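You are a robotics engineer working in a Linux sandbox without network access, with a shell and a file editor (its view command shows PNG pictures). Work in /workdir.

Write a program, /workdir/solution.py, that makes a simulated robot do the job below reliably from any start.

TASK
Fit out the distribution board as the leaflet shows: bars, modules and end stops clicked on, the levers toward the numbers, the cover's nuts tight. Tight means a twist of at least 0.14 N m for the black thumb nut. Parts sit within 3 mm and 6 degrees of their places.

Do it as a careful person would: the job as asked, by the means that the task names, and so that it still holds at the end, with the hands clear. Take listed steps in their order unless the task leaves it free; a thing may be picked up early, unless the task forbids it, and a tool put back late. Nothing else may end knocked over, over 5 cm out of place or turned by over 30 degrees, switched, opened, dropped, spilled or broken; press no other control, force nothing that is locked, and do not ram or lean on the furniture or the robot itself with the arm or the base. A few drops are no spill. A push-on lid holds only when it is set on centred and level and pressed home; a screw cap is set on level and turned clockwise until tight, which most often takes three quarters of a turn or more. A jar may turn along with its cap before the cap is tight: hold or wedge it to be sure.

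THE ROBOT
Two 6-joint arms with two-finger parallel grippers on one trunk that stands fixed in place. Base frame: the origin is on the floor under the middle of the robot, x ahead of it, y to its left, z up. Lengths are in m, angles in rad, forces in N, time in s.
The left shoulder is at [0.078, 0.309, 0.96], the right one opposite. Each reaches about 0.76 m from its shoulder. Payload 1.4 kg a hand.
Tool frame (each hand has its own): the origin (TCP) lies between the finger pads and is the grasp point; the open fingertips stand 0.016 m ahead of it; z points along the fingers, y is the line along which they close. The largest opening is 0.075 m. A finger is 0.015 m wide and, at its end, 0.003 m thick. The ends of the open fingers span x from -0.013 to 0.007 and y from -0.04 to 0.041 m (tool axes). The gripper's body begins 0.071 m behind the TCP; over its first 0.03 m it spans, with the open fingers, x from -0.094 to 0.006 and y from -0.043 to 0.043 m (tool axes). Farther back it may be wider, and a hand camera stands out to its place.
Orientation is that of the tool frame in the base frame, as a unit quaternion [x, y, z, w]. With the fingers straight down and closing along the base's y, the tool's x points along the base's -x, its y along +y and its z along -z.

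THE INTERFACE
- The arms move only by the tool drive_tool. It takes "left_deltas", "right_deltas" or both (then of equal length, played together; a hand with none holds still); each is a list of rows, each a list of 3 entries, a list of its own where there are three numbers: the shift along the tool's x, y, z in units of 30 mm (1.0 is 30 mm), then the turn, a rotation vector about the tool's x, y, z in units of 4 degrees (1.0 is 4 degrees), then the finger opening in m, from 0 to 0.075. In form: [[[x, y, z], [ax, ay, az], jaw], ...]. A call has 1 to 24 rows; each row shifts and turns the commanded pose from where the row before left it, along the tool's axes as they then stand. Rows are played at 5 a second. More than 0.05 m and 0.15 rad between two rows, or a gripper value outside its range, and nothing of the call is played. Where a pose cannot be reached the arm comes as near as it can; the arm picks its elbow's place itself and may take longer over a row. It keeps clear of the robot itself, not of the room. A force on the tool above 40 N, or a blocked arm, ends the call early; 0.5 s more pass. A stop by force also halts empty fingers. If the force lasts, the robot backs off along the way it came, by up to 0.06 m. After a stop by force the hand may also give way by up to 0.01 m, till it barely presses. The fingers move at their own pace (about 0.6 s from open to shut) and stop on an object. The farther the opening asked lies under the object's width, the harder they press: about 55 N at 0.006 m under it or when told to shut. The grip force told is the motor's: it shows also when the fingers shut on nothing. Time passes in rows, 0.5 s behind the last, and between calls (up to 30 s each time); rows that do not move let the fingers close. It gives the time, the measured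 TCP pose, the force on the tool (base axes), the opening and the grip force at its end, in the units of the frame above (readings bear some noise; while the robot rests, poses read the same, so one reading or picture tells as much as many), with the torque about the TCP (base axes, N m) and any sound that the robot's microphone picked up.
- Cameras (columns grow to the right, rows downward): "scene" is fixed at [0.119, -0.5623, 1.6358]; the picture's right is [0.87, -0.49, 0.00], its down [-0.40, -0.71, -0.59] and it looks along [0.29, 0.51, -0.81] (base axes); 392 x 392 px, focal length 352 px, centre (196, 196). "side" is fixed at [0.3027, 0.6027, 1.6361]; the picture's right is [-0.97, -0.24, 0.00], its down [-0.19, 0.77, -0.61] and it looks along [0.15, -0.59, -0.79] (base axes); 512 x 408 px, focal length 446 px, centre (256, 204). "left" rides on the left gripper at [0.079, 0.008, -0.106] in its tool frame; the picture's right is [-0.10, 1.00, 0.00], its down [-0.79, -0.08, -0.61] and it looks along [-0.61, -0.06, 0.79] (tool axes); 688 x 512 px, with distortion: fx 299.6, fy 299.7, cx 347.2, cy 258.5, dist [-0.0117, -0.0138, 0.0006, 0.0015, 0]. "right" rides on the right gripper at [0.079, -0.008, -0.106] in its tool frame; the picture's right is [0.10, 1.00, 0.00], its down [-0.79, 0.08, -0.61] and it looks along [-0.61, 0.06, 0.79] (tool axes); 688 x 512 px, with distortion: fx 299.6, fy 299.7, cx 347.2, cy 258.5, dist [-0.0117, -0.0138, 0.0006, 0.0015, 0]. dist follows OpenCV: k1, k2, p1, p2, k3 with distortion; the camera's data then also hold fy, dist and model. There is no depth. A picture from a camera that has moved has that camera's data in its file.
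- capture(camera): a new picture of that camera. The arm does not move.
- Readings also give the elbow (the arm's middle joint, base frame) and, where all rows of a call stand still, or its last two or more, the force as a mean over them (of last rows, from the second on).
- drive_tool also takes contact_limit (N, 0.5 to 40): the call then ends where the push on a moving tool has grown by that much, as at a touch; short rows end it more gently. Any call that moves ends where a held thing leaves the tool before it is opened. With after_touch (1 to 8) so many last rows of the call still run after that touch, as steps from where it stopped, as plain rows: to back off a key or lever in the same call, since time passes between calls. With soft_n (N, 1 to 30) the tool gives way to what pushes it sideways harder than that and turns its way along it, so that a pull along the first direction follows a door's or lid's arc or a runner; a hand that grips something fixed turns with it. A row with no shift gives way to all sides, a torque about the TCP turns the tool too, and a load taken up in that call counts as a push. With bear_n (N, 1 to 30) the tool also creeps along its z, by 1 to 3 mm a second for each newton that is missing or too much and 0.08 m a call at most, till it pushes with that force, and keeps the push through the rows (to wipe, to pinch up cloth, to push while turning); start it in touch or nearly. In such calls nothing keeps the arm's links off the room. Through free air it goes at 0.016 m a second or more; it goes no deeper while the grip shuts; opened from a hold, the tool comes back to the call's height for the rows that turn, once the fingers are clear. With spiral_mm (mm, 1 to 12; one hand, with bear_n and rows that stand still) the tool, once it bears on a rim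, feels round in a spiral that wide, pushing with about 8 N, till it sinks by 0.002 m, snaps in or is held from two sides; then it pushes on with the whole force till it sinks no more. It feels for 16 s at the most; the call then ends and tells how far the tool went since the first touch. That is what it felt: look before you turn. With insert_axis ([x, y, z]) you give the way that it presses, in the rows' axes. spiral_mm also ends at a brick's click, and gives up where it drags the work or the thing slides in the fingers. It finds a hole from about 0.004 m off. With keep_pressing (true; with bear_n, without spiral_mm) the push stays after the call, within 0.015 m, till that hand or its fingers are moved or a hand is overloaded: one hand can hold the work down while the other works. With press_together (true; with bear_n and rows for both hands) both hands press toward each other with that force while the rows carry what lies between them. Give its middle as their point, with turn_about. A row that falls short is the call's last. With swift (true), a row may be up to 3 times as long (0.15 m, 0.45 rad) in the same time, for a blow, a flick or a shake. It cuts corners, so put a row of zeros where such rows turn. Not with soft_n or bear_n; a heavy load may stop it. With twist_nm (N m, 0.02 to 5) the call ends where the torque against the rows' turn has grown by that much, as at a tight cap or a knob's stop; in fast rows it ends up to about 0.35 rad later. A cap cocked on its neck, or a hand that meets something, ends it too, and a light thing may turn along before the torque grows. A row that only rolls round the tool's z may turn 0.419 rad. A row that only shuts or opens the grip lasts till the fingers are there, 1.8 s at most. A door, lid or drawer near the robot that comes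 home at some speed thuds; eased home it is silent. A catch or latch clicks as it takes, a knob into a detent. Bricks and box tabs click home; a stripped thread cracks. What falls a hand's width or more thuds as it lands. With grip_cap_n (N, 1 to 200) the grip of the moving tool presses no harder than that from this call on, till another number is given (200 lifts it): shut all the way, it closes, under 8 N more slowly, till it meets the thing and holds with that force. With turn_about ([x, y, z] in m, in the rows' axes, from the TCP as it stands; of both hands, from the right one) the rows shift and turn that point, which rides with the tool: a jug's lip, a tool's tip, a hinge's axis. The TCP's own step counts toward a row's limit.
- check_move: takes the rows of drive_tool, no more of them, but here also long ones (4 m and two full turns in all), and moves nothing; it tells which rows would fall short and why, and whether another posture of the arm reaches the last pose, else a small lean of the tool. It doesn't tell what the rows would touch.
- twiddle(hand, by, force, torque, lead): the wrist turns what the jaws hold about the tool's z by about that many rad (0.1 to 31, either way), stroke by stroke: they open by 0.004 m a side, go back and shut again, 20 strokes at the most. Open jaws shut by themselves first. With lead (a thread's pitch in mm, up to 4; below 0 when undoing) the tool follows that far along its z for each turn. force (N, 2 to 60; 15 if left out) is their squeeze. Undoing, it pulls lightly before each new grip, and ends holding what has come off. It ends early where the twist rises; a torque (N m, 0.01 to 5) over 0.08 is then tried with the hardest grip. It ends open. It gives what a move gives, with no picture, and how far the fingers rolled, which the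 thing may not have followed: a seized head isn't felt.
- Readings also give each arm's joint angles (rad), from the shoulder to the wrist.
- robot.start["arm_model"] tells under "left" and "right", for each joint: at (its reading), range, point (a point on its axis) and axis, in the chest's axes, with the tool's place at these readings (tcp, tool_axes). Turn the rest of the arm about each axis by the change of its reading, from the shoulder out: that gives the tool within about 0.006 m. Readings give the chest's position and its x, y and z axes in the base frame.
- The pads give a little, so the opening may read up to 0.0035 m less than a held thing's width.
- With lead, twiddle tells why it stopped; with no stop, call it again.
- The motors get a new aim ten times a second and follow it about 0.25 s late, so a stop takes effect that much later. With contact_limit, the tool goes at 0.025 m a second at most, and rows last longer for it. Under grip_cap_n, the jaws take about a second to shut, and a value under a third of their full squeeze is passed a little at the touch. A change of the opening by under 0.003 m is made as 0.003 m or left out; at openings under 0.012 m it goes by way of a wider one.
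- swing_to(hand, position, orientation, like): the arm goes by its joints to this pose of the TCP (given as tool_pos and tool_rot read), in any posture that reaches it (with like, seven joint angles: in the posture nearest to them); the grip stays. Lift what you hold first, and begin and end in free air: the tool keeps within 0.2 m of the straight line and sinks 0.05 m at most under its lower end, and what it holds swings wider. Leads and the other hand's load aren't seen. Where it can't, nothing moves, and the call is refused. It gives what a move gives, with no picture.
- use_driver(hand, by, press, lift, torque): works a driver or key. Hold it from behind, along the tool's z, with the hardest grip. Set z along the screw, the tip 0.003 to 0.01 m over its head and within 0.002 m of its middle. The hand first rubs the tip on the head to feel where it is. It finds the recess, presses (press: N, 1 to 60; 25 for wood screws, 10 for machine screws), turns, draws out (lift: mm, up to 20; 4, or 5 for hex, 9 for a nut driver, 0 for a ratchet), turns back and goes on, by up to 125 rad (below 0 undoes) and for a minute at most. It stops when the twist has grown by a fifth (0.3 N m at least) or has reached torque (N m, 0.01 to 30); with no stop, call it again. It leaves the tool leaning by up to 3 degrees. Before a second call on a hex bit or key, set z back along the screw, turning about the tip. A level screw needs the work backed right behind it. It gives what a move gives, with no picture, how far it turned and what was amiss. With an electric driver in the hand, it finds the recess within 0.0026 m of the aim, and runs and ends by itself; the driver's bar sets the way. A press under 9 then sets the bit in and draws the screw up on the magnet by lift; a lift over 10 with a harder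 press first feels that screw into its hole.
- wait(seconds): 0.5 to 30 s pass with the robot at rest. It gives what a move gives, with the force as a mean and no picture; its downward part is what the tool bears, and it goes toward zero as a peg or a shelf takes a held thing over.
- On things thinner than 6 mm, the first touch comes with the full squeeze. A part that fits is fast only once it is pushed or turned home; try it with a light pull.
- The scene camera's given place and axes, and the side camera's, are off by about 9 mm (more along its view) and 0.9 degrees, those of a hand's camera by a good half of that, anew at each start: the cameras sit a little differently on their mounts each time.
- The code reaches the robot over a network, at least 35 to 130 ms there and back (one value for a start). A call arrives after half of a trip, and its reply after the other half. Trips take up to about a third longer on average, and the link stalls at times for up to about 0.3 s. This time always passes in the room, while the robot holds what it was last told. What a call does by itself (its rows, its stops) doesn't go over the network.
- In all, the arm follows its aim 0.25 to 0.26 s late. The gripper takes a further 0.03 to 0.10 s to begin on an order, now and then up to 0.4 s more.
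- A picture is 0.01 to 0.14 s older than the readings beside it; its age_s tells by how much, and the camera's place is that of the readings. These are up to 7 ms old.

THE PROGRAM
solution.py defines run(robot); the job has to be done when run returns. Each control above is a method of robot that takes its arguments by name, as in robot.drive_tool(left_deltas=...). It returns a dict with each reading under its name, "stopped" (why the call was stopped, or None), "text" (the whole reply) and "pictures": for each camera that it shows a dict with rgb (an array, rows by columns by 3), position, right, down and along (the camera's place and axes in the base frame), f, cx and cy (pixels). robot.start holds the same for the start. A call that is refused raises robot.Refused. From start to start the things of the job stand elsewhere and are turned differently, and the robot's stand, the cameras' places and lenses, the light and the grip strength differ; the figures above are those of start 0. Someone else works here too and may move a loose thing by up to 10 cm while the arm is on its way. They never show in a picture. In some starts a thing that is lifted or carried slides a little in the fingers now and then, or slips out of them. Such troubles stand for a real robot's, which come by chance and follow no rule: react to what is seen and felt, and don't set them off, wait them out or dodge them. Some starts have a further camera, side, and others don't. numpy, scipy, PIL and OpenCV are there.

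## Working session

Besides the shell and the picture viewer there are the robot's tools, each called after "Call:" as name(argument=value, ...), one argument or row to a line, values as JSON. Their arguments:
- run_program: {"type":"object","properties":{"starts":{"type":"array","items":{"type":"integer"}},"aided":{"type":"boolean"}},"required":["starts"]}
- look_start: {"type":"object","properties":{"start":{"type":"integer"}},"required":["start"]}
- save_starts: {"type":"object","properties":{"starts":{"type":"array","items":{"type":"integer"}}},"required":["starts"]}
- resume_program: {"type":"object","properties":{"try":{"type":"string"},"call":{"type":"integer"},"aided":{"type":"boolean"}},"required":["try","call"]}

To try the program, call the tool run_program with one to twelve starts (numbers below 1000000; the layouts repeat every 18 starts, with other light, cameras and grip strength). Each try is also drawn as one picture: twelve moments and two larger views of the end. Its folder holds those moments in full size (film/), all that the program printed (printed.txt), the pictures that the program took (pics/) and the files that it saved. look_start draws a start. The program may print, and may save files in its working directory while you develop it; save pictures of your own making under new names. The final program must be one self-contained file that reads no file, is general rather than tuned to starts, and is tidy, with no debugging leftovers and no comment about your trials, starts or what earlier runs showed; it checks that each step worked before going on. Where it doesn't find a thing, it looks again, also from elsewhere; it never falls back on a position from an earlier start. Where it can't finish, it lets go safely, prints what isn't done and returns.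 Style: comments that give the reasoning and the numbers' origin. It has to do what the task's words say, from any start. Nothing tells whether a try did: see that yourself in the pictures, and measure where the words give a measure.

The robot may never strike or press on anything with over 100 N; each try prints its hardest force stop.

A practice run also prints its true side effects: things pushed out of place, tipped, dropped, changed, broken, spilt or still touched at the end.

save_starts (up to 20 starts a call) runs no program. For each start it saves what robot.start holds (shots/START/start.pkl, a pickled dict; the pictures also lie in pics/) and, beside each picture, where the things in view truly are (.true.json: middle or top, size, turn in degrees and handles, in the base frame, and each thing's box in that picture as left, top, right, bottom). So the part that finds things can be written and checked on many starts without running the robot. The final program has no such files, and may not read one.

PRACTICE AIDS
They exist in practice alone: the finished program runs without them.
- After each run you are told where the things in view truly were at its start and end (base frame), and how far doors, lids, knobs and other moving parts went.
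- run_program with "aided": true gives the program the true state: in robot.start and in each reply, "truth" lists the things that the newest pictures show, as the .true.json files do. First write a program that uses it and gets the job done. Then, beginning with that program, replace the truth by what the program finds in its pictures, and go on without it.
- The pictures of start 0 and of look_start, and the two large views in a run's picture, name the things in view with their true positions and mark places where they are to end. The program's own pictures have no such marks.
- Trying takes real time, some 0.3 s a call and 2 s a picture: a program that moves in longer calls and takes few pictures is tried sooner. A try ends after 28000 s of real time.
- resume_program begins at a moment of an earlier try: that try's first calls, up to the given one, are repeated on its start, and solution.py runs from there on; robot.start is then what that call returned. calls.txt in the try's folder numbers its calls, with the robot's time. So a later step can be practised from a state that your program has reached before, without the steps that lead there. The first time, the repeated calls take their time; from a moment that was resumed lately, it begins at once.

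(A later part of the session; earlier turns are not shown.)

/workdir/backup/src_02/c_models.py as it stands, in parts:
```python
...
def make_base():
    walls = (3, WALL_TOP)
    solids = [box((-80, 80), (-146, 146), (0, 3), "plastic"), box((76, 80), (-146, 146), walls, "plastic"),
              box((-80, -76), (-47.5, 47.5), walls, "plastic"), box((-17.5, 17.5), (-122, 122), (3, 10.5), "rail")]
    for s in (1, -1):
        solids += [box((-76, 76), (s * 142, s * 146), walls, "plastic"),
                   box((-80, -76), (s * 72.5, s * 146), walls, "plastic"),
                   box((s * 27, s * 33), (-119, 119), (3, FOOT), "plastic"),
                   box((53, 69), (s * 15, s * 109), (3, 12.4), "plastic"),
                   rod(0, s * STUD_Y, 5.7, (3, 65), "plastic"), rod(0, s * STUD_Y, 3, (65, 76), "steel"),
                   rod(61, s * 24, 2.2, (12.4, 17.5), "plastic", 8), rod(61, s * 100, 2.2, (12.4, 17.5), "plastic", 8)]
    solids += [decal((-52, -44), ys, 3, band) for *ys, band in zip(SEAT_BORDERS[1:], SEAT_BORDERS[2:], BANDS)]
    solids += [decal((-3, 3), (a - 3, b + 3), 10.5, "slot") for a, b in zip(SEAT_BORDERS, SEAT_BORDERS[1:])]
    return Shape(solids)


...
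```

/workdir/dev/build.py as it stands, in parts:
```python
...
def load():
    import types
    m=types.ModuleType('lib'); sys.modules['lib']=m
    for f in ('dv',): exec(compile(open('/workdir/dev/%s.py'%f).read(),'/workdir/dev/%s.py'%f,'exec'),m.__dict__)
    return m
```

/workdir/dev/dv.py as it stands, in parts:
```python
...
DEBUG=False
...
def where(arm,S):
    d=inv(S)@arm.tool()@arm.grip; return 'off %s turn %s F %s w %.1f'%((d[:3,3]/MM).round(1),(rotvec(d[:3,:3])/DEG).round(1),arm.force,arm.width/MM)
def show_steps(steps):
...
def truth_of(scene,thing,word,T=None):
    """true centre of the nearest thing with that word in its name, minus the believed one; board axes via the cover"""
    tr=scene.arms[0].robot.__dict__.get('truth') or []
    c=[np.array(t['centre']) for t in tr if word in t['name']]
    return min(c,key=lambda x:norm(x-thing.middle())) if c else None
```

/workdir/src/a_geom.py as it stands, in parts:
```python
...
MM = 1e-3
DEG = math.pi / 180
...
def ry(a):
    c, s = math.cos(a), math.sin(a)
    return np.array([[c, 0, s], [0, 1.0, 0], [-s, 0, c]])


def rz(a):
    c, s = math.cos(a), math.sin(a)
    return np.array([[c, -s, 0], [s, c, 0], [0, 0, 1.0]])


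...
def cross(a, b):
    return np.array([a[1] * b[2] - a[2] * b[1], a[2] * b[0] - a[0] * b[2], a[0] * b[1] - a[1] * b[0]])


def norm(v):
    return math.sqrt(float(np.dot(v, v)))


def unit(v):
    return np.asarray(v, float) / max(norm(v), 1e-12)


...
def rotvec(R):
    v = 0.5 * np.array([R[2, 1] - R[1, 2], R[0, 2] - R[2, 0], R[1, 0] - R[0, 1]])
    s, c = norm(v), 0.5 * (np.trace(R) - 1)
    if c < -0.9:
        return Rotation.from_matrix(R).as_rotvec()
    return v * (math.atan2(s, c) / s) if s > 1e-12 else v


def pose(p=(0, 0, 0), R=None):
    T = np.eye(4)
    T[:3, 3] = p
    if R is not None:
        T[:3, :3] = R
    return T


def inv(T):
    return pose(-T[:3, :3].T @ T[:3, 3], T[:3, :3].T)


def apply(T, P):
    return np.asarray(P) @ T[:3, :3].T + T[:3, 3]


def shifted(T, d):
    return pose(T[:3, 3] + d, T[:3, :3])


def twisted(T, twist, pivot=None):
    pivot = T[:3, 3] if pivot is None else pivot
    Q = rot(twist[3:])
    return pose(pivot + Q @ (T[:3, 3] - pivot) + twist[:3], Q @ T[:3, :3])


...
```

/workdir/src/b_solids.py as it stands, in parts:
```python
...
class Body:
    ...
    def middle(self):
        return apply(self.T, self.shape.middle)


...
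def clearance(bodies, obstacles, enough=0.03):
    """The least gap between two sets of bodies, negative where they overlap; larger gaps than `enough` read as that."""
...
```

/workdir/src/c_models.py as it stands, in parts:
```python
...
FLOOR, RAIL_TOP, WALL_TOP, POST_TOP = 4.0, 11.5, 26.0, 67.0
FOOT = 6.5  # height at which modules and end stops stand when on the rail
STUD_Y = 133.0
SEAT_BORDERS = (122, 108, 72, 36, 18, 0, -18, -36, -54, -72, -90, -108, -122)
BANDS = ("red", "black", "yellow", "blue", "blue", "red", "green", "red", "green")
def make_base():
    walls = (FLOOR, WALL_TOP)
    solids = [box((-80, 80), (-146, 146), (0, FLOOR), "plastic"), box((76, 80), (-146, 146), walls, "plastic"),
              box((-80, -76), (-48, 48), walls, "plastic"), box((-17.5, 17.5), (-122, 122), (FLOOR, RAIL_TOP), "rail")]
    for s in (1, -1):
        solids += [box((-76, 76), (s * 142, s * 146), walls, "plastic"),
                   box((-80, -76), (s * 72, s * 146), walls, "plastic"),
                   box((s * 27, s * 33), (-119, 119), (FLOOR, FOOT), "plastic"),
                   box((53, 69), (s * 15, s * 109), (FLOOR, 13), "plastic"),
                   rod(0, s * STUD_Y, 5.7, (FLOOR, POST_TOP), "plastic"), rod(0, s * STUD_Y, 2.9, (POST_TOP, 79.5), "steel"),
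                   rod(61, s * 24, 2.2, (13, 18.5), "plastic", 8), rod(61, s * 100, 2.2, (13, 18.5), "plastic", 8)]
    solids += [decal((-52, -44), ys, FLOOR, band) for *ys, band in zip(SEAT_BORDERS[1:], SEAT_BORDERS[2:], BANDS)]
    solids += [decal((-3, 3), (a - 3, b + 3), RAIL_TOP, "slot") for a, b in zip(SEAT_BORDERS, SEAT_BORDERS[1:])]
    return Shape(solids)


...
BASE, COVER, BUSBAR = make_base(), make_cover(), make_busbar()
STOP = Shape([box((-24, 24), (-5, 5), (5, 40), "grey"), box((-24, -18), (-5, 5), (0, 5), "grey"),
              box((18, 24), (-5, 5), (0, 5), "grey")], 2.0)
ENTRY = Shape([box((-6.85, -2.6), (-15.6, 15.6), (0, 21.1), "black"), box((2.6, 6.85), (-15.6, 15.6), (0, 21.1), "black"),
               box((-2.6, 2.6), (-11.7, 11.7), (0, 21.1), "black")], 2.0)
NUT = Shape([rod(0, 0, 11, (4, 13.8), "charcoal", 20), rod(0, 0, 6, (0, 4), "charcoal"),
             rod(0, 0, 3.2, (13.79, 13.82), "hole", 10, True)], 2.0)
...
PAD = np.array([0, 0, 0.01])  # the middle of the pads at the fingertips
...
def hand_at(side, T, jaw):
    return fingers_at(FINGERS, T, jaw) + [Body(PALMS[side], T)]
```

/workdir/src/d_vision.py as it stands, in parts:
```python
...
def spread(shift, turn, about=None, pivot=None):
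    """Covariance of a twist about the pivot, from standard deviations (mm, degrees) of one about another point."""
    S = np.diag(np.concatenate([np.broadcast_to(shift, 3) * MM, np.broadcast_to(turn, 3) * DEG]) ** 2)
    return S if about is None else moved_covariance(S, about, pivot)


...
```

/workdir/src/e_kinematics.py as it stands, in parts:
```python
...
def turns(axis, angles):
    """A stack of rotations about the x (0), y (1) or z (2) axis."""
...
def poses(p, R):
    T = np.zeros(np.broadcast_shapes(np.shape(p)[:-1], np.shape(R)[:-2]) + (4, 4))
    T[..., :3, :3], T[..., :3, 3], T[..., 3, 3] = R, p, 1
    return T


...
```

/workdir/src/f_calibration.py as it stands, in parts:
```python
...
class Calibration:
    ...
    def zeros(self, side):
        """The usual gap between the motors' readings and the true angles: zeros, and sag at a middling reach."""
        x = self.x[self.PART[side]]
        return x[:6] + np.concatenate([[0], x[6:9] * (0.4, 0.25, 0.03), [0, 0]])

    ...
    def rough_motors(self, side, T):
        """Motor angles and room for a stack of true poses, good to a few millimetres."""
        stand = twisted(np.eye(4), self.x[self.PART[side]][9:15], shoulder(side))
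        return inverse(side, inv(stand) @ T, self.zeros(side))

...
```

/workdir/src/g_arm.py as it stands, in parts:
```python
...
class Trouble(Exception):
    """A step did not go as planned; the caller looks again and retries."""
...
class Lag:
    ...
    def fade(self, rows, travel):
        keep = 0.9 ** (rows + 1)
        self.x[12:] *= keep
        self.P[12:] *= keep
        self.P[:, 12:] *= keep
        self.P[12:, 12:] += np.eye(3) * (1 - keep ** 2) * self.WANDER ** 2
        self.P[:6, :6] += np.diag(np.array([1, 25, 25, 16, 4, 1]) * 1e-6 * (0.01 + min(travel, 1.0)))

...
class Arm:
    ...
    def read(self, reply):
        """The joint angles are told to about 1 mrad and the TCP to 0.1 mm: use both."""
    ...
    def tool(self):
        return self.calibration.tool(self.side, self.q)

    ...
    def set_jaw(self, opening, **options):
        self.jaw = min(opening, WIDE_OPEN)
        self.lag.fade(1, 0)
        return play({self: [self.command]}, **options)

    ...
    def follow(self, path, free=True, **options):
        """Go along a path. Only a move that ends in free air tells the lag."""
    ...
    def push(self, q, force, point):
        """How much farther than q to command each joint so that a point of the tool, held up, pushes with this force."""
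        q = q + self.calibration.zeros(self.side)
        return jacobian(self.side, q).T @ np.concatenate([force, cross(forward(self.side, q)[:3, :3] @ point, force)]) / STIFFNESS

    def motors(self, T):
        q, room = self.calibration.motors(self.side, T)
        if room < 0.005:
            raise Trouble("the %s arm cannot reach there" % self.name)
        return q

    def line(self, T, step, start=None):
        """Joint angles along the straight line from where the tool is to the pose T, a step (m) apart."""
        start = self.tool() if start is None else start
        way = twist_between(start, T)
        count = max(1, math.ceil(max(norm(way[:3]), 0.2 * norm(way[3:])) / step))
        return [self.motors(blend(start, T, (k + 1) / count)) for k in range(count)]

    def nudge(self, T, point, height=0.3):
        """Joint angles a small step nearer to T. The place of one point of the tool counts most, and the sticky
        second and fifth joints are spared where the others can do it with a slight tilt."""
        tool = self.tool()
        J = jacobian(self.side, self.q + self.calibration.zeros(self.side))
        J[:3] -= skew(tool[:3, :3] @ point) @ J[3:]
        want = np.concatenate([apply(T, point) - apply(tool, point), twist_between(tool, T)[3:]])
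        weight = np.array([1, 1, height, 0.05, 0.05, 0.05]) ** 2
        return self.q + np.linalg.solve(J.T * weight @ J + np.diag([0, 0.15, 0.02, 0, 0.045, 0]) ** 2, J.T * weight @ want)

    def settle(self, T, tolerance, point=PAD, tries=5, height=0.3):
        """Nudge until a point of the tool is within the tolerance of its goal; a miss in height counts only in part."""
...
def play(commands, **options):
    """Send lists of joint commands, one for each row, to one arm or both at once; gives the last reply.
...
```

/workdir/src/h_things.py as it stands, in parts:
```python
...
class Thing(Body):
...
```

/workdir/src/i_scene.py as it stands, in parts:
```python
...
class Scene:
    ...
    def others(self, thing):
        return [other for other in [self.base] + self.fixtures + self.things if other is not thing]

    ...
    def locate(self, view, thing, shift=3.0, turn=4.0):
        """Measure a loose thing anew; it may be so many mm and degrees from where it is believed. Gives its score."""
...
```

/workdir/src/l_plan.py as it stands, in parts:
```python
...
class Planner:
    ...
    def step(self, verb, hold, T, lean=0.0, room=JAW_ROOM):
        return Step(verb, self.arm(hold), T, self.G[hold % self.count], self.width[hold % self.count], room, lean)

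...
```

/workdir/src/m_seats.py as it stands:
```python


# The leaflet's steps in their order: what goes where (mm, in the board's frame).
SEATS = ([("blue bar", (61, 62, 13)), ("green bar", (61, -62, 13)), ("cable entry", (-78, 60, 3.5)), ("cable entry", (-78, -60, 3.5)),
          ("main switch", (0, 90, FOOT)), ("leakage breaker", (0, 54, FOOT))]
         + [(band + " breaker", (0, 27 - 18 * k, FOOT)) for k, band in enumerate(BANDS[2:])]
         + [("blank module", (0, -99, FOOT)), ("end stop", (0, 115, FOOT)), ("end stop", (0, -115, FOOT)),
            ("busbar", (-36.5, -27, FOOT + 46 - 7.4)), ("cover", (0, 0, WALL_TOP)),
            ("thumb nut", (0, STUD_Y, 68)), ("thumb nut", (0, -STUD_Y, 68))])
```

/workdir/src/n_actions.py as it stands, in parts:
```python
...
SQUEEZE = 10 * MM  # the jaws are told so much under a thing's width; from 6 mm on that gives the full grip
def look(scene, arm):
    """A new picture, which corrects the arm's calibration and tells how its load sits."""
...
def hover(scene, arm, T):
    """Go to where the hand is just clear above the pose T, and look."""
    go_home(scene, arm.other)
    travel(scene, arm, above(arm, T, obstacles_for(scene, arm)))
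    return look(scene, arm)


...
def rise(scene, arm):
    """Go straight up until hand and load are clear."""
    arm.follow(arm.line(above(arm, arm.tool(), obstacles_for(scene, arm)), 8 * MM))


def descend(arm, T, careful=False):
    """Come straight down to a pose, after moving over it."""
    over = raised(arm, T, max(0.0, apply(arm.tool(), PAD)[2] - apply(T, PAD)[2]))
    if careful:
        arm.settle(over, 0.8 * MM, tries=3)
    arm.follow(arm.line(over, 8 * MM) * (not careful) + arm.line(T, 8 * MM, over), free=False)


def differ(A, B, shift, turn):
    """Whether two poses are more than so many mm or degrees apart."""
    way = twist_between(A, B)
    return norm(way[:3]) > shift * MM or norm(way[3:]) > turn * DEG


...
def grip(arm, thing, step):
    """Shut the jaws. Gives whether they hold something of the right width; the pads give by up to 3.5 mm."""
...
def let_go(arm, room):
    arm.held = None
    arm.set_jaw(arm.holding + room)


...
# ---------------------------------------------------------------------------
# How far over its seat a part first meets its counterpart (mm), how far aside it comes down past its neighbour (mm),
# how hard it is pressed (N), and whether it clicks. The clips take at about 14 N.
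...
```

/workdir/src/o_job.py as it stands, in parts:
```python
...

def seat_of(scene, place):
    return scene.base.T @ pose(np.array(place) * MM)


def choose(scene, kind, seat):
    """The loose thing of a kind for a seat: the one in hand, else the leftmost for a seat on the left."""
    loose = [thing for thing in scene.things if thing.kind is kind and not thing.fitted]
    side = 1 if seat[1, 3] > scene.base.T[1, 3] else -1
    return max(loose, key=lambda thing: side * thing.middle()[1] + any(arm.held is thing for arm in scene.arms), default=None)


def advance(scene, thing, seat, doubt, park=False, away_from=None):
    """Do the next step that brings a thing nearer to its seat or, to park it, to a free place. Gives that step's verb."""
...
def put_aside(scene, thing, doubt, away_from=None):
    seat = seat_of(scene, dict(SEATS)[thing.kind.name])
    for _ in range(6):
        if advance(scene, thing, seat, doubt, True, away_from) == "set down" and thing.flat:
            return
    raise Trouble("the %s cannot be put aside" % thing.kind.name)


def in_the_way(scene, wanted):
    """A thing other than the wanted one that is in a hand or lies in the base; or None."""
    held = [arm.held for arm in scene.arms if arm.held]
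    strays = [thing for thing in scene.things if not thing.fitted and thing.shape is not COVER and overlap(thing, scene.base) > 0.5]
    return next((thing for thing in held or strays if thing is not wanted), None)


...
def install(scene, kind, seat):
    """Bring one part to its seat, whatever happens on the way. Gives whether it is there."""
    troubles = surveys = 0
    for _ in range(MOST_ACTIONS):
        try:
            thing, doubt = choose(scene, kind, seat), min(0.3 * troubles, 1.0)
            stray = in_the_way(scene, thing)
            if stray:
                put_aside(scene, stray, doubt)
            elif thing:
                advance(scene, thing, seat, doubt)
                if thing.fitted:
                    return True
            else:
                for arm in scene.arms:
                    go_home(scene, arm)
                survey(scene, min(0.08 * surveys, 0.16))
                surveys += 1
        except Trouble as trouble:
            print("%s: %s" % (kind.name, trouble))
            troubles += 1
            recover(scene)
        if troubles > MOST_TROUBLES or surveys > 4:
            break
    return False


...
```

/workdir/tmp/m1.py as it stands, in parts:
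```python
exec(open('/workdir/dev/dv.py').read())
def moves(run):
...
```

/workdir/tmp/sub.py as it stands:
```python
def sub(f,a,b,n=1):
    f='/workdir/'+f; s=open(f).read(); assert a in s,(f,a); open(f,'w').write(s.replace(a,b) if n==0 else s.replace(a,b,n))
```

```bash
cd /workdir; cat > tmp/e.py <<'EOF'
exec(open('tmp/sub.py').read())
sub('src/c_models.py','rod(61, s * 24, 2.2, (13, 18.5), "plastic", 8), rod(61, s * 100, 2.2, (13, 18.5), "plastic", 8)','rod(61, s * 24, 2.4, (13, 19), "plastic", 8), rod(61, s * 100, 2.4, (13, 19), "plastic", 8)')
sub('src/c_models.py','(-48, 48), walls','(-47.5, 47.5), walls'); sub('src/c_models.py','(s * 72, s * 146), walls','(s * 72.5, s * 146), walls')
sub('src/c_models.py','STUD_Y = 133.0','STUD_Y = 133.0\nTHREAD, PITCH = 6.0, 1.0  # a nut drops onto the thread so far above the cover, and goes down so much with a turn')
f='src/m_seats.py'
sub(f,'(-78, 60, 3.5)','(-78, 60, FLOOR)'); sub(f,'(-78, -60, 3.5)','(-78, -60, FLOOR)')
sub(f,'("cover", (0, 0, WALL_TOP))','("cover", (0, 0, POST_TOP - 40))')
sub(f,'("thumb nut", (0, STUD_Y, 68)), ("thumb nut", (0, -STUD_Y, 68))','("thumb nut", (0, STUD_Y, POST_TOP + 3 + THREAD)), ("thumb nut", (0, -STUD_Y, POST_TOP + 3 + THREAD))')
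f='src/n_actions.py'
s=open(f).read()
a=s.index('# How far over its seat'); 
s=s[:a]+'''# How far over its seat a part first meets its counterpart and how far down it is led before it is pressed (mm), how far
# aside it comes down past its neighbour (mm), how hard it is pressed (N), and whether it clicks. Clips take at about 14 N.
Fitting = namedtuple("Fitting", "depth lowest aside force clicks")


def fitting_of(thing):
    if thing.kind.name.endswith(" bar"):
        return Fitting(6, -2, 0.0, 22, True)
    return {ENTRY: Fitting(22, -2, 0.0, 8, False), BUSBAR: Fitting(7.4, -2, 0.0, 25, True), COVER: Fitting(14, -2, 0.0, 8, False),
            NUT: Fitting(4, 1.5, 0.0, 5, False), STOP: Fitting(5, -2, 2.5, 22, True)}.get(thing.shape, Fitting(5, -2, 4.0, 22, True))


def press(arm, force, point):
    """Push with what is in the hand and ease off again. Gives whether something clicked."""
    shares, more = (0.2, 0.4, 0.6, 0.8, 1, 1, 1, 0.6, 0.3, 0.1), arm.push(arm.q, force, point)
    arm.heard = ""
    arm.lag.fade(len(shares), 0)
    play({arm: [arm.q + share * more for share in shares]})
    return bool(arm.heard)


def fit_in(scene, thing, step, *_):
    arm, seat, how = step.arm, step.T, fitting_of(thing)
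    # Modules are set on from left to right, so their free side is the right; the end stops' is the outer one.
    outward = thing.shape is STOP and apply(inv(scene.base.T), seat[:3, 3])[1] > 0
    aside = how.aside * MM * scene.base.T[:3, 1] * (1 if outward else -1)

    def tool_at(offset, height):
        return shifted(seat, offset + height * MM * Z) @ inv(arm.grip)

    def miss():
        return (thing.T[:3, 3] - seat[:3, 3]) / MM

    hover(scene, arm, tool_at(aside, 0))
    if differ(inv(step.grasp), arm.grip, 2.5, 4):
        return
    descend(arm, tool_at(aside, how.depth + 5), True)
    for attempt in range(12):
        if attempt % (2 if how.clicks else 3) == 0:
            look(scene, arm)
            if differ(inv(step.grasp), arm.grip, 4, 8):
                rise(scene, arm)
                return
        # What the pictures say may be off by a millimetre: each new try aims a little farther out.
        aim, foot = 0.45 * MM * math.sqrt(attempt) * rz(2.4 * attempt) @ X, arm.grip[:3, 3]
        over = tool_at(aim + aside / 4, how.depth + 3)
        if arm.settle(over, (0.9 if how.clicks else 0.6) * MM, foot, 4) > 5 * MM:
            raise Trouble("something is in the way of the %s" % thing.kind.name)
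        if DEBUG: print('   hover', where(arm, seat))
        arm.follow(arm.line(tool_at(aim, how.lowest), 4 * MM, over), free=False)
        if DEBUG: print('   lowered', where(arm, seat))
        if how.clicks or miss()[2] < 7:
            # A module is leant on its neighbour meanwhile, which keeps it in its place on the rail.
            clicked = press(arm, -how.force * Z - 2.5 * unit(aside) * (how.aside > 3), foot)
            if DEBUG: print('   pressed', where(arm, seat), clicked)
            if clicked or not how.clicks and miss()[2] < 2 and norm(miss()) < 4.5:
                break
        arm.follow(arm.line(over, 6 * MM))
    else:
        raise Trouble("the %s does not go in" % thing.kind.name)
    if thing.shape is NUT:
        catch_thread(arm, thing)
    let_go(arm, TIGHT_ROOM)
    thing.T = seat
    rise(scene, arm)
    score = scene.locate(look(scene, arm), thing, 2, 2)
    if DEBUG: print('   rests', (inv(seat) @ thing.T)[:3, 3] / MM, rotvec((inv(seat) @ thing.T)[:3, :3]) / DEG, '%.2f' % score)
    # A click says that a part is home. The others have to be seen there.
    if how.clicks or score > 0.9 and not differ(seat, thing.T, 3, 180 if thing.shape is NUT else 6):
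        thing.T, thing.fitted = seat, True


ACTIONS = {"pick": pick, "set down": set_down, "offer": hand_over, "drag": drag, "fit": fit_in}


# ---------------------------------------------------------------------------
# Tightening the nuts. An upright hand hardly reaches the studs, so the hand
# may be tilted and then circles the nut.
# ---------------------------------------------------------------------------
NUT_WIDTH, NUT_ROOM = 22 * MM, 10 * MM
TURN_STEP = 6 * DEG
NUT_GRIP = 40  # N
TIGHT = 0.2  # N m over what the joints' friction shows while the nut runs free; a margin on the 0.14 asked for


def catch_thread(arm, nut):
    """Turn a nut a little before it is let go, so that the fingers cannot lift it off again."""
    tools = [twisted(arm.tool(), np.concatenate([np.zeros(3), -k * TURN_STEP * Z]), nut.middle()) for k in range(1, 5)]
    with contextlib.suppress(Trouble):
        arm.follow([arm.motors(T) for T in tools], free=False)


def best_stroke(scene, nut, doubt):
    """An arm and its poses, in the nut's frame, for a long clockwise stroke with the hand as upright as it can be."""
    angles, options, obstacles = -np.arange(0, 2 * math.pi, TURN_STEP), [], scene.others(nut)
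    for tilt in np.arange(-40, 41, 10) * DEG:
        grasps = poses(10 * MM * Z, turns(2, angles) @ ry(tilt) @ DOWN) @ pose(MM * X - PAD)
        tools = shifted(nut.T, (seat_of(scene, (0, 0, POST_TOP + 3))[2, 3] - nut.T[2, 3]) * Z) @ grasps
        for arm in scene.arms:
            room = arm.calibration.rough_motors(arm.side, tools)[1]
            good = [free > 0.15 and clearance(hand_at(arm.side, T, NUT_WIDTH + NUT_ROOM), obstacles, 2 * MM) > 1.5 * MM
                    for T, free in zip(tools, room)]
            for first, count in itertools.product(range(len(angles)), range(6, 29, 2)):
                part = np.arange(first, first + count + 1) % len(angles)
                if all(good[k] for k in part):
                    cost = 15 / count + abs(tilt) + 6 * max(0, 0.45 - room[part].min()) ** 2 + doubt * np.random.random()
                    options.append((cost, arm, grasps[part]))
    if not options:
        raise Trouble("no hand can turn the nut")
    return min(options, key=lambda entry: entry[0])[1:]


def tighten(scene, nut, doubt):
    """Turn a nut down stroke by stroke until it stands firm."""
    arm, stroke = best_stroke(scene, nut, doubt)
    if DEBUG: print('PLAN stroke', arm.name, (len(stroke) - 1) * 6, 'tilt %.0f' % (math.acos(-stroke[0][2, 2]) / DEG))
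    down = seat_of(scene, (0, 0, POST_TOP + 3))[2, 3]
    arm.jaw = NUT_WIDTH + NUT_ROOM
    hover(scene, arm, nut.T @ stroke[0])
    descend(arm, nut.T @ stroke[0], True)
    twists, firm = [], 0
    try:
        while firm < 2:
            if len(twists) > 120:
                raise Trouble("the nut does not get tight")
            path = [arm.motors(nut.T @ grasp) for grasp in stroke]
            if arm.settle(nut.T @ stroke[0], 1.5 * MM, tries=4, height=0.7) > 4 * MM:
                raise Trouble("the fingers do not get round the nut")
            arm.set_jaw(NUT_WIDTH - SQUEEZE, grip_cap_n=NUT_GRIP)
            if abs(arm.width - NUT_WIDTH) > 4 * MM:
                raise Trouble("the jaws have missed the nut")
            for part in np.array_split(np.arange(1, len(path)), math.ceil(len(path) / 8)):
                arm.follow([path[k] for k in part], free=False)
                twists.append((arm.torque + cross(arm.tool()[:3, 3] - nut.middle(), arm.force))[2])
                firm = firm + 1 if twists[-1] > min(np.median(twists), 0.15) + TIGHT else 0
                nut.T = shifted(nut.T, -min(len(part) * TURN_STEP / (2 * math.pi) * PITCH * MM, nut.T[2, 3] - down) * Z)
                if DEBUG: print('   * twist %.2f' % twists[-1], 'z %.2f' % ((nut.T[2, 3] - down) / MM), 'hand', apply(inv(nut.T) @ arm.tool(), PAD) / MM, arm.force, 'w %.1f' % (arm.width / MM), truth_of(scene, nut, 'nut'))
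                if firm == 2:
                    break
            if DEBUG and firm == 2: strip_test(arm, nut)
            arm.set_jaw(NUT_WIDTH + NUT_ROOM)
            if firm < 2:
                arm.follow(path[-2::-1])
    finally:
        arm.set_jaw(NUT_WIDTH + NUT_ROOM, grip_cap_n=200)
    rise(scene, arm)
    seen = Thing(nut.kind, shifted(nut.T, (down - nut.T[2, 3]) * Z))
    found = fit(look(scene, arm), [seen], scene.others(nut), TABLE, seen.middle(), spread((0.7, 0.7, 3), 0.5))
    if DEBUG: print('   * nut ends', found.twist[:3] / MM, '%.2f' % found.score)
    nut.T = found.move @ seen.T
    if found.twist[2] > 2 * MM:
        raise Trouble("the nut is not down on the cover")
'''
open(f,'w').write(s)
f='src/o_job.py'
sub(f,'''def seat_of(scene, place):
    return scene.base.T @ pose(np.array(place) * MM)


''','')
sub('src/m_seats.py','-STUD_Y, POST_TOP + 3 + THREAD))])','''-STUD_Y, POST_TOP + 3 + THREAD))])


def seat_of(scene, place):
    return scene.base.T @ pose(np.array(place) * MM)''')
sub(f,'''            thing, doubt = choose(scene, kind, seat), min(0.3 * troubles, 1.0)
            stray = in_the_way(scene, thing)
            if stray:
                put_aside(scene, stray, doubt)
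            elif thing:
                advance(scene, thing, seat, doubt)
                if thing.fitted:
                    return True
''','''            thing, doubt = thing if thing and thing.fitted else choose(scene, kind, seat), min(0.3 * troubles, 1.0)
            stray = in_the_way(scene, thing)
            if thing and thing.fitted:
                if thing.shape is NUT:
                    tighten(scene, thing, doubt)
                return True
            if stray:
                put_aside(scene, stray, doubt)
            elif thing:
                advance(scene, thing, seat, doubt)
''')
sub(f,'    troubles = surveys = 0\n','    thing, troubles, surveys = None, 0, 0\n')
f='src/g_arm.py'
sub(f,"        return self.q + np.linalg.solve(J.T * weight @ J + np.diag([0, 0.15, 0.02, 0, 0.045, 0]) ** 2, J.T * weight @ want)",
"""        step = np.linalg.solve(J.T * weight @ J + np.diag([0, 0.15, 0.02, 0, 0.045, 0]) ** 2, J.T * weight @ want)
        return self.q + step * (1, 1, 0.75, 0.8, 1, 1)  # the third and fourth overshoot when they break loose""")
s=open('dev/dv.py').read()
s+='''
def strip_test(arm,nut):
    arm.set_jaw(0.005,grip_cap_n=200)
    for k in range(3):
        tools=[twisted(arm.tool(),np.r_[0,0,0,0,0,-k*4*DEG],nut.middle()) for k in range(1,5)]
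        try: arm.follow([arm.motors(T) for T in tools],free=False)
        except Trouble as e: print('   *',e); break
        print('   * full grip twist %.2f'%(arm.torque+cross(arm.tool()[:3,3]-nut.middle(),arm.force))[2],[t['yaw'] for t in arm.robot.truth or [] if 'nut' in t['name']])
'''
s=s.replace("(inv(S)@arm.tool()@arm.grip; return","(inv(S)@arm.tool()@arm.grip; return")
s=s.replace("return 'off %s turn %s F %s w %.1f'%((d[:3,3]/MM).round(1),(rotvec(d[:3,:3])/DEG).round(1),arm.force,arm.width/MM)","""tr=[np.array(t['centre']) for t in arm.robot.__dict__.get('truth') or [] if arm.held and arm.held.kind.name.split()[-1] in t['name']]; tr=min(tr,key=lambda c:norm(c-arm.held.middle())) if tr else ''
    return 'off %s turn %s F %s w %.1f %s'%((d[:3,3]/MM).round(1),(rotvec(d[:3,:3])/DEG).round(1),arm.force,arm.width/MM,tr)""").replace("d=inv(S)@arm.tool()@arm.grip; tr=","d=inv(S)@arm.tool()@arm.grip; tr=")
open('dev/dv.py','w').write(s)
EOF
python tmp/e.py; grep -n "def poses\|def turns\|^DOWN\|def spread" -A4 src/a_geom.py | head -40; (cat dev/head.txt; echo "lib.DEBUG=1
@logged
def run(robot): dev_run(robot,first=17,last=20,per_part=260)") > solution.py; python -c "
import sys; sys.path.insert(0,'dev'); import build; lib=build.load(); print('ok')"; cat dev/build.py
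```

```text
ok
"""concatenate src into dev/lib.py (with dev helpers) and import it"""
import glob,sys,os,importlib.util
def source(): return ''.join(open(f).read() for f in sorted(glob.glob('/workdir/src/[a-y]_*.py')))
def load():
    import types
    m=types.ModuleType('lib'); sys.modules['lib']=m
    for f in ('dv',): exec(compile(open('/workdir/dev/%s.py'%f).read(),'/workdir/dev/%s.py'%f,'exec'),m.__dict__)
    return m
```

```bash
cd /workdir; cat src/a_geom.py src/e_kinematics.py src/f_calibration.py
```

```text
import contextlib
import itertools
import math
from collections import namedtuple

import cv2
import numpy as np
from scipy.spatial import ConvexHull
from scipy.spatial.distance import cdist
from scipy.spatial.transform import Rotation

cv2.setNumThreads(1)
MM = 1e-3
DEG = math.pi / 180
X, Y, Z = np.eye(3)


# ---------------------------------------------------------------------------
# Poses (4 x 4 matrices). A twist is [shift, rotation vector] about a pivot.
# ---------------------------------------------------------------------------
def rx(a):
    c, s = math.cos(a), math.sin(a)
    return np.array([[1.0, 0, 0], [0, c, -s], [0, s, c]])


def ry(a):
    c, s = math.cos(a), math.sin(a)
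    return np.array([[c, 0, s], [0, 1.0, 0], [-s, 0, c]])


def rz(a):
    c, s = math.cos(a), math.sin(a)
    return np.array([[c, -s, 0], [s, c, 0], [0, 0, 1.0]])


def skew(v):
    return np.array([[0, -v[2], v[1]], [v[2], 0, -v[0]], [-v[1], v[0], 0.0]])


def cross(a, b):
    return np.array([a[1] * b[2] - a[2] * b[1], a[2] * b[0] - a[0] * b[2], a[0] * b[1] - a[1] * b[0]])


def norm(v):
    return math.sqrt(float(np.dot(v, v)))


def unit(v):
    return np.asarray(v, float) / max(norm(v), 1e-12)


def rot(v):
    a = norm(v)
    if a < 1e-12:
        return np.eye(3)
    k = skew(np.asarray(v) / a)
    return np.eye(3) + math.sin(a) * k + (1 - math.cos(a)) * k @ k


def rotvec(R):
    v = 0.5 * np.array([R[2, 1] - R[1, 2], R[0, 2] - R[2, 0], R[1, 0] - R[0, 1]])
    s, c = norm(v), 0.5 * (np.trace(R) - 1)
    if c < -0.9:
        return Rotation.from_matrix(R).as_rotvec()
    return v * (math.atan2(s, c) / s) if s > 1e-12 else v


def pose(p=(0, 0, 0), R=None):
    T = np.eye(4)
    T[:3, 3] = p
    if R is not None:
        T[:3, :3] = R
    return T


def inv(T):
    return pose(-T[:3, :3].T @ T[:3, 3], T[:3, :3].T)


def apply(T, P):
    return np.asarray(P) @ T[:3, :3].T + T[:3, 3]


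def shifted(T, d):
    return pose(T[:3, 3] + d, T[:3, :3])


def twisted(T, twist, pivot=None):
    pivot = T[:3, 3] if pivot is None else pivot
    Q = rot(twist[3:])
    return pose(pivot + Q @ (T[:3, 3] - pivot) + twist[:3], Q @ T[:3, :3])


def twist_between(A, B):
    """The twist about A's origin that takes A to B."""
    return np.concatenate([B[:3, 3] - A[:3, 3], rotvec(B[:3, :3] @ A[:3, :3].T)])


def blend(A, B, s):
    return twisted(A, s * twist_between(A, B))


def frame(y, z):
    """The rotation with the given y and z axes."""
    return np.column_stack([cross(y, z), y, z])


def heading(T, axis=0):
    return math.atan2(T[1, axis], T[0, axis])


# ---------------------------------------------------------------------------
# The arm's geometry, as robot.start["arm_model"] gives it. The functions work
# on stacks of poses too. `side` is 1 for the left arm and -1 for the right.
# ---------------------------------------------------------------------------
UPPER_ARM, FOREARM, FOREARM_BEND = 0.264, math.hypot(0.245, 0.06), math.atan2(0.06, 0.245)
SHOULDER_OFFSET, WRIST_DROP = 0.02, 0.074
WRIST = np.array([-0.044, 0, -0.1663])  # where the last two axes cross, in the tool frame
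DOWN = np.diag([-1.0, 1, -1])  # the tool pointing straight down
LOWEST = np.array([-2.583, -1.536, 0.035, -1.536, 0.035, -2.059])
HIGHEST = np.array([3.019, 2.059, 3.054, 1.536, 3.107, 2.059])
TABLE_Z = 0.74
TABLE = pose((0, 0, TABLE_Z))


def shoulder(side):
    return np.array([0.06, 0.3 * side, 0.96])


def turns(axis, angles):
    """A stack of rotations about the x (0), y (1) or z (2) axis."""
    c, s = np.cos(angles), np.sin(angles)
    R = np.zeros(np.shape(angles) + (3, 3))
    i, j = (axis + 1) % 3, (axis + 2) % 3
    R[..., axis, axis], R[..., i, i], R[..., j, j], R[..., j, i], R[..., i, j] = 1, c, c, s, -s
    return R


def poses(p, R):
    T = np.zeros(np.broadcast_shapes(np.shape(p)[:-1], np.shape(R)[:-2]) + (4, 4))
    T[..., :3, :3], T[..., :3, 3], T[..., 3, 3] = R, p, 1
    return T


def chain(side, q):
    """The tool's pose, and a point on each joint's axis with that axis."""
    q = np.asarray(q, float)
    R1 = turns(2, -side * q[..., 0])
    R2 = R1 @ turns(1, q[..., 1])
    R3 = R2 @ turns(1, q[..., 2] - math.pi / 2)
    R4 = R3 @ turns(1, q[..., 3] - math.pi / 2)
    R5 = R4 @ turns(0, side * (q[..., 4] - math.pi / 2))
    R6 = R5 @ turns(2, side * q[..., 5]) @ DOWN
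    p2 = shoulder(side) + SHOULDER_OFFSET * R1[..., 0]
    p3 = p2 + UPPER_ARM * R2[..., 2]
    p4 = p3 + R3 @ np.array([0.245, 0, 0.06])
    p5 = p4 - WRIST_DROP * R4[..., 2]
    points = np.stack([p2 - SHOULDER_OFFSET * R1[..., 0], p2, p3, p4, p5, p5], -2)
    axes = np.stack([-side * R1[..., 2], R1[..., 1], R1[..., 1], R1[..., 1], side * R4[..., 0], side * R5[..., 2]], -2)
    return poses(p5 - R6 @ WRIST, R6), points, axes


def forward(side, q):
    return chain(side, q)[0]


def jacobian(side, q):
    """Twist of the tool, about the TCP, per radian of each joint."""
    T, points, axes = chain(side, q)
    return np.vstack([np.cross(axes, T[:3, 3] - points).T, axes.T])


def inverse(side, T, zeros=0.0):
    """Joint readings for the poses, and the room left: radians to the nearest limit or to a straight elbow."""
    R = T[..., :3, :3]
    w = T[..., :3, 3] + R @ WRIST - shoulder(side)
    swing = np.arctan2(w[..., 1], w[..., 0])
    M = turns(2, -swing) @ R @ DOWN
    pitch = np.arctan2(M[..., 0, 2], M[..., 2, 2])
    out = np.hypot(w[..., 0], w[..., 1]) - SHOULDER_OFFSET + WRIST_DROP * np.sin(pitch)
    up = w[..., 2] + WRIST_DROP * np.cos(pitch)
    cosine = (out ** 2 + up ** 2 - UPPER_ARM ** 2 - FOREARM ** 2) / (2 * UPPER_ARM * FOREARM)
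    bend = np.arccos(np.clip(cosine, -1, 1))
    q2 = np.arctan2(out, up) - np.arctan2(FOREARM * np.sin(bend), UPPER_ARM + FOREARM * np.cos(bend))
    q3 = bend + FOREARM_BEND
    q = np.stack([-side * swing, q2, q3, pitch + math.pi - q2 - q3,
                  math.pi / 2 + side * np.arcsin(np.clip(-M[..., 1, 2], -1, 1)),
                  side * np.arctan2(M[..., 1, 0], M[..., 1, 1])], -1) - zeros
    straight = np.maximum(cosine, np.cos(np.maximum(q[..., 2] - FOREARM_BEND, 0)))
    room = np.minimum(np.minimum(q - LOWEST, HIGHEST - q).min(-1), 3 * (1 - straight))
    return q, room


LINKS = [Shape([rod(0, 0, 35, (-25, length / MM + 25), "unknown", 8)], 8.0) for length in (WRIST_DROP, FOREARM)]


def links_at(side, T):
    """The wrist's link and the forearm, which come low when the tool lies nearly level."""
    _, points, axes = chain(side, inverse(side, T)[0])
    return [Body(shape, pose(points[k], frame(axes[1], unit(points[k - 1] - points[k])))) for shape, k in zip(LINKS, (4, 3))]


# ---------------------------------------------------------------------------
# Where the hands truly are. The motors' readings are off by degrees, so a
# Kalman filter learns each arm's errors, and the board's place, from pictures.
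# ---------------------------------------------------------------------------
class Calibration:
    # For each arm: joint zeros (6), sag of three joints under the hand's weight (3), the twist of the shoulder (6)
    # and of the tool (6), and a remainder (6) that holds only near the posture in which it was seen.
    ARM_SPREAD = np.concatenate([[0.035] * 6, [0.04, 0.06, 0.08], [4 * MM] * 3, [0.012] * 3, [1.5 * MM] * 3, [0.01] * 3,
                                 [0.7 * MM] * 3, [0.003] * 3])
    PART = {1: slice(3, 30), -1: slice(30, 57)}
    REMAINDER_REACH = 0.5  # rad of joint travel over which the remainder fades

    def __init__(self):
        # The state begins with the board's x, y and heading: somewhere in front of the robot, facing it.
        self.x = np.concatenate([[0.5], np.zeros(56)])
        self.P = np.diag(np.concatenate([[0.08, 0.15, 0.2], self.ARM_SPREAD, self.ARM_SPREAD]) ** 2)
        self.first_x, self.first_P = self.x.copy(), self.P.copy()
        self.seen_at = {1: np.zeros(6), -1: np.zeros(6)}

    def board(self):
        return pose((self.x[0], self.x[1], TABLE_Z), rz(self.x[2]))

    def zeros(self, side):
        """The usual gap between the motors' readings and the true angles: zeros, and sag at a middling reach."""
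        x = self.x[self.PART[side]]
        return x[:6] + np.concatenate([[0], x[6:9] * (0.4, 0.25, 0.03), [0, 0]])

    def fading(self, side, q):
        return math.exp(-0.5 * (norm(q - self.seen_at[side]) / self.REMAINDER_REACH) ** 2)

    def tool(self, side, q, x=None):
        """The true pose of the tool at these motor angles."""
        x = self.x[self.PART[side]] if x is None else x
        T, points, axes = chain(side, q)
        levers = np.cross(axes[1:4], apply(T, (-0.04, 0, -0.11)) - points[1:4]) @ -Z
        T = forward(side, q + x[:6] + np.concatenate([[0], x[6:9] * levers, [0, 0]]))
        T = twisted(T, x[9:15], shoulder(side)) @ pose(x[15:18], rot(x[18:21]))
        return twisted(T, x[21:] * self.fading(side, q))

    def rough_motors(self, side, T):
        """Motor angles and room for a stack of true poses, good to a few millimetres."""
        stand = twisted(np.eye(4), self.x[self.PART[side]][9:15], shoulder(side))
        return inverse(side, inv(stand) @ T, self.zeros(side))

    def motors(self, side, T):
        """The motor angles that put the tool truly there, and the room left to the limits."""
        aim = T
        for _ in range(4):
            q, room = self.rough_motors(side, aim)
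            miss = T @ inv(self.tool(side, q))
            if room < -0.1 or norm(apply(miss, T[:3, 3]) - T[:3, 3]) < 0.02 * MM:
                break
            aim = miss @ aim
        return q, room

    def move_to(self, side, q):
        """Let the remainder fade before a picture from a new posture is used."""
        keep, last = self.fading(side, q), np.arange(57)[self.PART[side]][21:]
        self.x[last] *= keep
        self.P[last] *= keep
        self.P[:, last] *= keep
        self.P[last, last] += (1 - keep ** 2) * self.ARM_SPREAD[21:] ** 2 + (0.1 * self.ARM_SPREAD[21:]) ** 2
        self.seen_at[side] = q

    def sensitivity(self, side, q, pivot):
        """How the hand twists about the pivot with each unknown."""
        x = self.x[self.PART[side]]
        T = self.tool(side, q)
        H = np.zeros((6, 57))
        H[:, self.PART[side]] = np.array([twist_between(T, self.tool(side, q, x + 1e-6 * e)) for e in np.eye(27)]).T / 1e-6
        H[:3] -= skew(pivot - T[:3, 3]) @ H[3:]
        return H

    def board_sensitivity(self, pivot):
        H = np.zeros((6, 57))
        H[0, 0] = H[1, 1] = H[5, 2] = 1
        H[:3, 2] = cross(Z, pivot - self.board()[:3, 3])
        return H

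    def learn(self, H, prior, twist, covariance):
        """Take over what a fit found, which began from the prior H P H' plus the doubt about the thing itself."""
        gain = self.P @ H.T @ np.linalg.inv(prior)
        self.x += gain @ twist
        self.P -= gain @ (prior - covariance) @ gain.T
        self.P = (self.P + self.P.T) / 2

    def refit(self, sightings):
        """Begin afresh from sightings of the board: (side, motor angles, its pose in the tool frame, covariance).

        While the errors are still degrees, the filter's straight-line updates mislead it; solving for all at once does not.
        """
        remainders = np.r_[24:30, 51:57]
        self.x[remainders] = 0
        for _ in range(4):
            A = np.linalg.inv(self.first_P)
            b = A @ (self.first_x - self.x)
            pivot = self.board()[:3, 3]
            for side, q, seen, covariance in sightings:
                self.seen_at[side] = q
                H = self.board_sensitivity(pivot) - self.sensitivity(side, q, pivot)
                local = H[:, remainders]
                W = np.linalg.inv(covariance + local @ self.first_P[np.ix_(remainders, remainders)] @ local.T)
                H[:, remainders] = 0
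                miss = twist_between(self.board(), self.tool(side, q) @ seen)
                A, b = A + H.T @ W @ H, b + H.T @ W @ miss
            self.P = np.linalg.inv(A)
            self.x += self.P @ b

    def fix_board(self):
        """From now on places count from where the board is believed to stand; the doubt passes to the arms."""
        self.P -= self.P[:, :3] @ np.linalg.solve(self.P[:3, :3], self.P[:3])
```

Call:
run_program(
  starts=[0,3,5,12],
  aided=true,
)

```text
start 0: the program ran to its end; ended at 761 s after 435 calls; force stops 0; side effects: none; picture: runs/035_start0/film.png
truly, at the start (base frame, m): black cable entry middle [0.532, 0.367, 0.751], turned 145.0 degrees; black cable entry middle [0.541, -0.219, 0.751], turned 108.0 degrees; copper busbar middle [0.313, 0.073, 0.743], turned 101.0 degrees; board cover middle [0.676, -0.035, 0.771], turned -90.0 degrees; wide red main switch middle [0.365, 0.316, 0.758], turned -139.0 degrees; wide black leakage breaker middle [0.715, -0.26, 0.758], turned -85.0 degrees; yellow band breaker middle [0.575, 0.161, 0.778], turned -102.0 degrees; blue band breaker middle [0.343, 0.208, 0.778], turned -68.0 degrees; blue band breaker middle [0.594, -0.281, 0.778], turned -103.0 degrees; red band breaker middle [0.461, -0.242, 0.778], turned -87.0 degrees; green band breaker middle [0.472, 0.216, 0.778], turned -72.0 degrees; red band breaker middle [0.443, 0.141, 0.778], turned -90.0 degrees; green band breaker middle [0.424, -0.332, 0.778], turned -103.0 degrees; plain blank module middle [0.581, -0.366, 0.749], turned 35.0 degrees; grey end stop middle [0.691, 0.212, 0.745], turned -42.0 degrees; black thumb nut middle [0.381, 0.091, 0.747], turned 96.0 degrees
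truly, at the end (base frame, m): black cable entry middle [0.532, 0.367, 0.751], turned 145.0 degrees; black cable entry middle [0.541, -0.219, 0.751], turned 108.0 degrees; copper busbar middle [0.313, 0.073, 0.743], turned 101.0 degrees; board cover middle [0.485, -0.041, 0.797], turned -90.0 degrees; wide red main switch middle [0.365, 0.316, 0.758], turned -139.0 degrees; wide black leakage breaker middle [0.715, -0.26, 0.758], turned -85.0 degrees; yellow band breaker middle [0.575, 0.161, 0.778], turned -102.0 degrees; blue band breaker middle [0.343, 0.208, 0.778], turned -68.0 degrees; blue band breaker middle [0.594, -0.281, 0.778], turned -103.0 degrees; red band breaker middle [0.461, -0.242, 0.778], turned -87.0 degrees; green band breaker middle [0.472, 0.216, 0.778], turned -72.0 degrees; red band breaker middle [0.443, 0.141, 0.778], turned -90.0 degrees; green band breaker middle [0.424, -0.332, 0.778], turned -103.0 degrees; plain blank module middle [0.581, -0.366, 0.749], turned 35.0 degrees; grey end stop middle [0.691, 0.212, 0.745], turned -42.0 degrees; black thumb nut middle [0.485, 0.093, 0.817], turned 54.0 degrees

start 3: the program ran to its end; ended at 124 s after 78 calls; force stops 0; side effects: none; picture: runs/035_start3/film.png
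truly, at the start (base frame, m): black cable entry middle [0.421, 0.22, 0.751], turned 25.0 degrees; black cable entry middle [0.501, -0.472, 0.751], turned 170.0 degrees; copper busbar middle [0.439, -0.119, 0.743], turned -85.0 degrees; board cover middle [0.722, -0.133, 0.771], turned -86.0 degrees; wide red main switch middle [0.749, 0.105, 0.758], turned 38.0 degrees; wide black leakage breaker middle [0.644, -0.482, 0.758], turned -76.0 degrees; yellow band breaker middle [0.626, 0.073, 0.778], turned -90.0 degrees; blue band breaker middle [0.436, 0.1, 0.778], turned -92.0 degrees; blue band breaker middle [0.623, -0.368, 0.778], turned -81.0 degrees; red band breaker middle [0.488, -0.323, 0.778], turned -99.0 degrees; green band breaker middle [0.615, 0.154, 0.778], turned -66.0 degrees; red band breaker middle [0.496, 0.05, 0.778], turned -84.0 degrees; green band breaker middle [0.456, -0.384, 0.778], turned -83.0 degrees; plain blank module middle [0.78, -0.388, 0.749], turned -127.0 degrees; grey end stop middle [0.631, 0.25, 0.745], turned 103.0 degrees; black thumb nut middle [0.556, 0.226, 0.747], turned -139.0 degrees
truly, at the end (base frame, m): black cable entry middle [0.421, 0.22, 0.751], turned 25.0 degrees; black cable entry middle [0.501, -0.472, 0.751], turned 170.0 degrees; copper busbar middle [0.439, -0.119, 0.743], turned -85.0 degrees; board cover middle [0.536, -0.141, 0.797], turned -90.0 degrees; wide red main switch middle [0.749, 0.105, 0.758], turned 38.0 degrees; wide black leakage breaker middle [0.644, -0.482, 0.758], turned -76.0 degrees; yellow band breaker middle [0.626, 0.073, 0.778], turned -90.0 degrees; blue band breaker middle [0.436, 0.1, 0.778], turned -92.0 degrees; blue band breaker middle [0.623, -0.368, 0.778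], turned -81.0 degrees; red band breaker middle [0.488, -0.323, 0.778], turned -99.0 degrees; green band breaker middle [0.615, 0.154, 0.778], turned -66.0 degrees; red band breaker middle [0.496, 0.05, 0.778], turned -84.0 degrees; green band breaker middle [0.456, -0.384, 0.778], turned -83.0 degrees; plain blank module middle [0.78, -0.388, 0.749], turned -127.0 degrees; grey end stop middle [0.631, 0.25, 0.745], turned 103.0 degrees; black thumb nut middle [0.535, -0.007, 0.823], turned -161.0 degrees

start 5: the program ran to its end; ended at 659 s after 339 calls; force stops 0; side effects: none; picture: runs/035_start5/film.png
truly, at the start (base frame, m): black cable entry middle [0.488, 0.306, 0.751], turned -152.0 degrees; black cable entry middle [0.667, -0.323, 0.751], turned 83.0 degrees; copper busbar middle [0.303, -0.063, 0.743], turned 97.0 degrees; board cover middle [0.682, -0.049, 0.771], turned -88.0 degrees; wide red main switch middle [0.735, 0.225, 0.758], turned -168.0 degrees; wide black leakage breaker middle [0.499, -0.363, 0.758], turned 15.0 degrees; yellow band breaker middle [0.55, 0.136, 0.778], turned -100.0 degrees; blue band breaker middle [0.433, 0.234, 0.778], turned -85.0 degrees; blue band breaker middle [0.616, -0.281, 0.778], turned -88.0 degrees; red band breaker middle [0.432, -0.224, 0.778], turned -109.0 degrees; green band breaker middle [0.539, 0.207, 0.778], turned -72.0 degrees; red band breaker middle [0.425, 0.183, 0.778], turned -95.0 degrees; green band breaker middle [0.455, -0.288, 0.778], turned -89.0 degrees; plain blank module middle [0.54, -0.236, 0.775], turned -93.0 degrees; grey end stop middle [0.65, 0.167, 0.745], turned -81.0 degrees; black thumb nut middle [0.307, 0.049, 0.747], turned 23.0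 degrees
truly, at the end (base frame, m): black cable entry middle [0.488, 0.306, 0.751], turned -152.0 degrees; black cable entry middle [0.667, -0.323, 0.751], turned 83.0 degrees; copper busbar middle [0.303, -0.063, 0.743], turned 97.0 degrees; board cover middle [0.485, -0.04, 0.797], turned -90.0 degrees; wide red main switch middle [0.735, 0.225, 0.758], turned -168.0 degrees; wide black leakage breaker middle [0.499, -0.363, 0.758], turned 15.0 degrees; yellow band breaker middle [0.55, 0.136, 0.778], turned -100.0 degrees; blue band breaker middle [0.433, 0.234, 0.778], turned -85.0 degrees; blue band breaker middle [0.616, -0.281, 0.778], turned -88.0 degrees; red band breaker middle [0.432, -0.224, 0.778], turned -109.0 degrees; green band breaker middle [0.539, 0.207, 0.778], turned -72.0 degrees; red band breaker middle [0.425, 0.183, 0.778], turned -95.0 degrees; green band breaker middle [0.455, -0.288, 0.778], turned -89.0 degrees; plain blank module middle [0.54, -0.236, 0.775], turned -93.0 degrees; grey end stop middle [0.65, 0.167, 0.745], turned -81.0 degrees; black thumb nut middle [0.485, 0.093, 0.817], turned -21.0 degrees

start 12: the program ran to its end; ended at 836 s after 490 calls; force stops 0; side effects: none; picture: runs/035_start12/film.png
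truly, at the start (base frame, m): black cable entry middle [0.417, 0.271, 0.751], turned 177.0 degrees; black cable entry middle [0.707, -0.274, 0.751], turned -149.0 degrees; copper busbar middle [0.35, -0.04, 0.755], turned -90.0 degrees; board cover middle [0.668, -0.031, 0.771], turned -86.0 degrees; wide red main switch middle [0.309, 0.291, 0.758], turned -9.0 degrees; wide black leakage breaker middle [0.391, -0.381, 0.758], turned -51.0 degrees; yellow band breaker middle [0.538, 0.168, 0.778], turned -84.0 degrees; blue band breaker middle [0.428, 0.219, 0.778], turned -105.0 degrees; blue band breaker middle [0.546, -0.233, 0.778], turned -68.0 degrees; red band breaker middle [0.446, -0.247, 0.778], turned -93.0 degrees; green band breaker middle [0.555, 0.226, 0.778], turned -99.0 degrees; red band breaker middle [0.426, 0.161, 0.778], turned -88.0 degrees; green band breaker middle [0.444, -0.284, 0.778], turned -87.0 degrees; plain blank module middle [0.558, -0.331, 0.749], turned -52.0 degrees; grey end stop middle [0.678, 0.309, 0.745], turned 100.0 degrees; black thumb nut middle [0.356, 0.204, 0.747], turned 12.0 degrees
truly, at the end (base frame, m): black cable entry middle [0.417, 0.271, 0.751], turned 177.0 degrees; black cable entry middle [0.707, -0.274, 0.751], turned -149.0 degrees; copper busbar middle [0.35, -0.04, 0.755], turned -90.0 degrees; board cover middle [0.485, -0.04, 0.797], turned -90.0 degrees; wide red main switch middle [0.309, 0.291, 0.758], turned -9.0 degrees; wide black leakage breaker middle [0.391, -0.381, 0.758], turned -51.0 degrees; yellow band breaker middle [0.538, 0.168, 0.778], turned -84.0 degrees; blue band breaker middle [0.428, 0.219, 0.778], turned -105.0 degrees; blue band breaker middle [0.546, -0.233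, 0.778], turned -68.0 degrees; red band breaker middle [0.446, -0.247, 0.778], turned -93.0 degrees; green band breaker middle [0.555, 0.226, 0.778], turned -99.0 degrees; red band breaker middle [0.426, 0.161, 0.778], turned -88.0 degrees; green band breaker middle [0.444, -0.284, 0.778], turned -87.0 degrees; plain blank module middle [0.558, -0.331, 0.749], turned -52.0 degrees; grey end stop middle [0.678, 0.309, 0.745], turned 100.0 degrees; black thumb nut middle [0.485, 0.093, 0.817], turned -33.0 degrees
```

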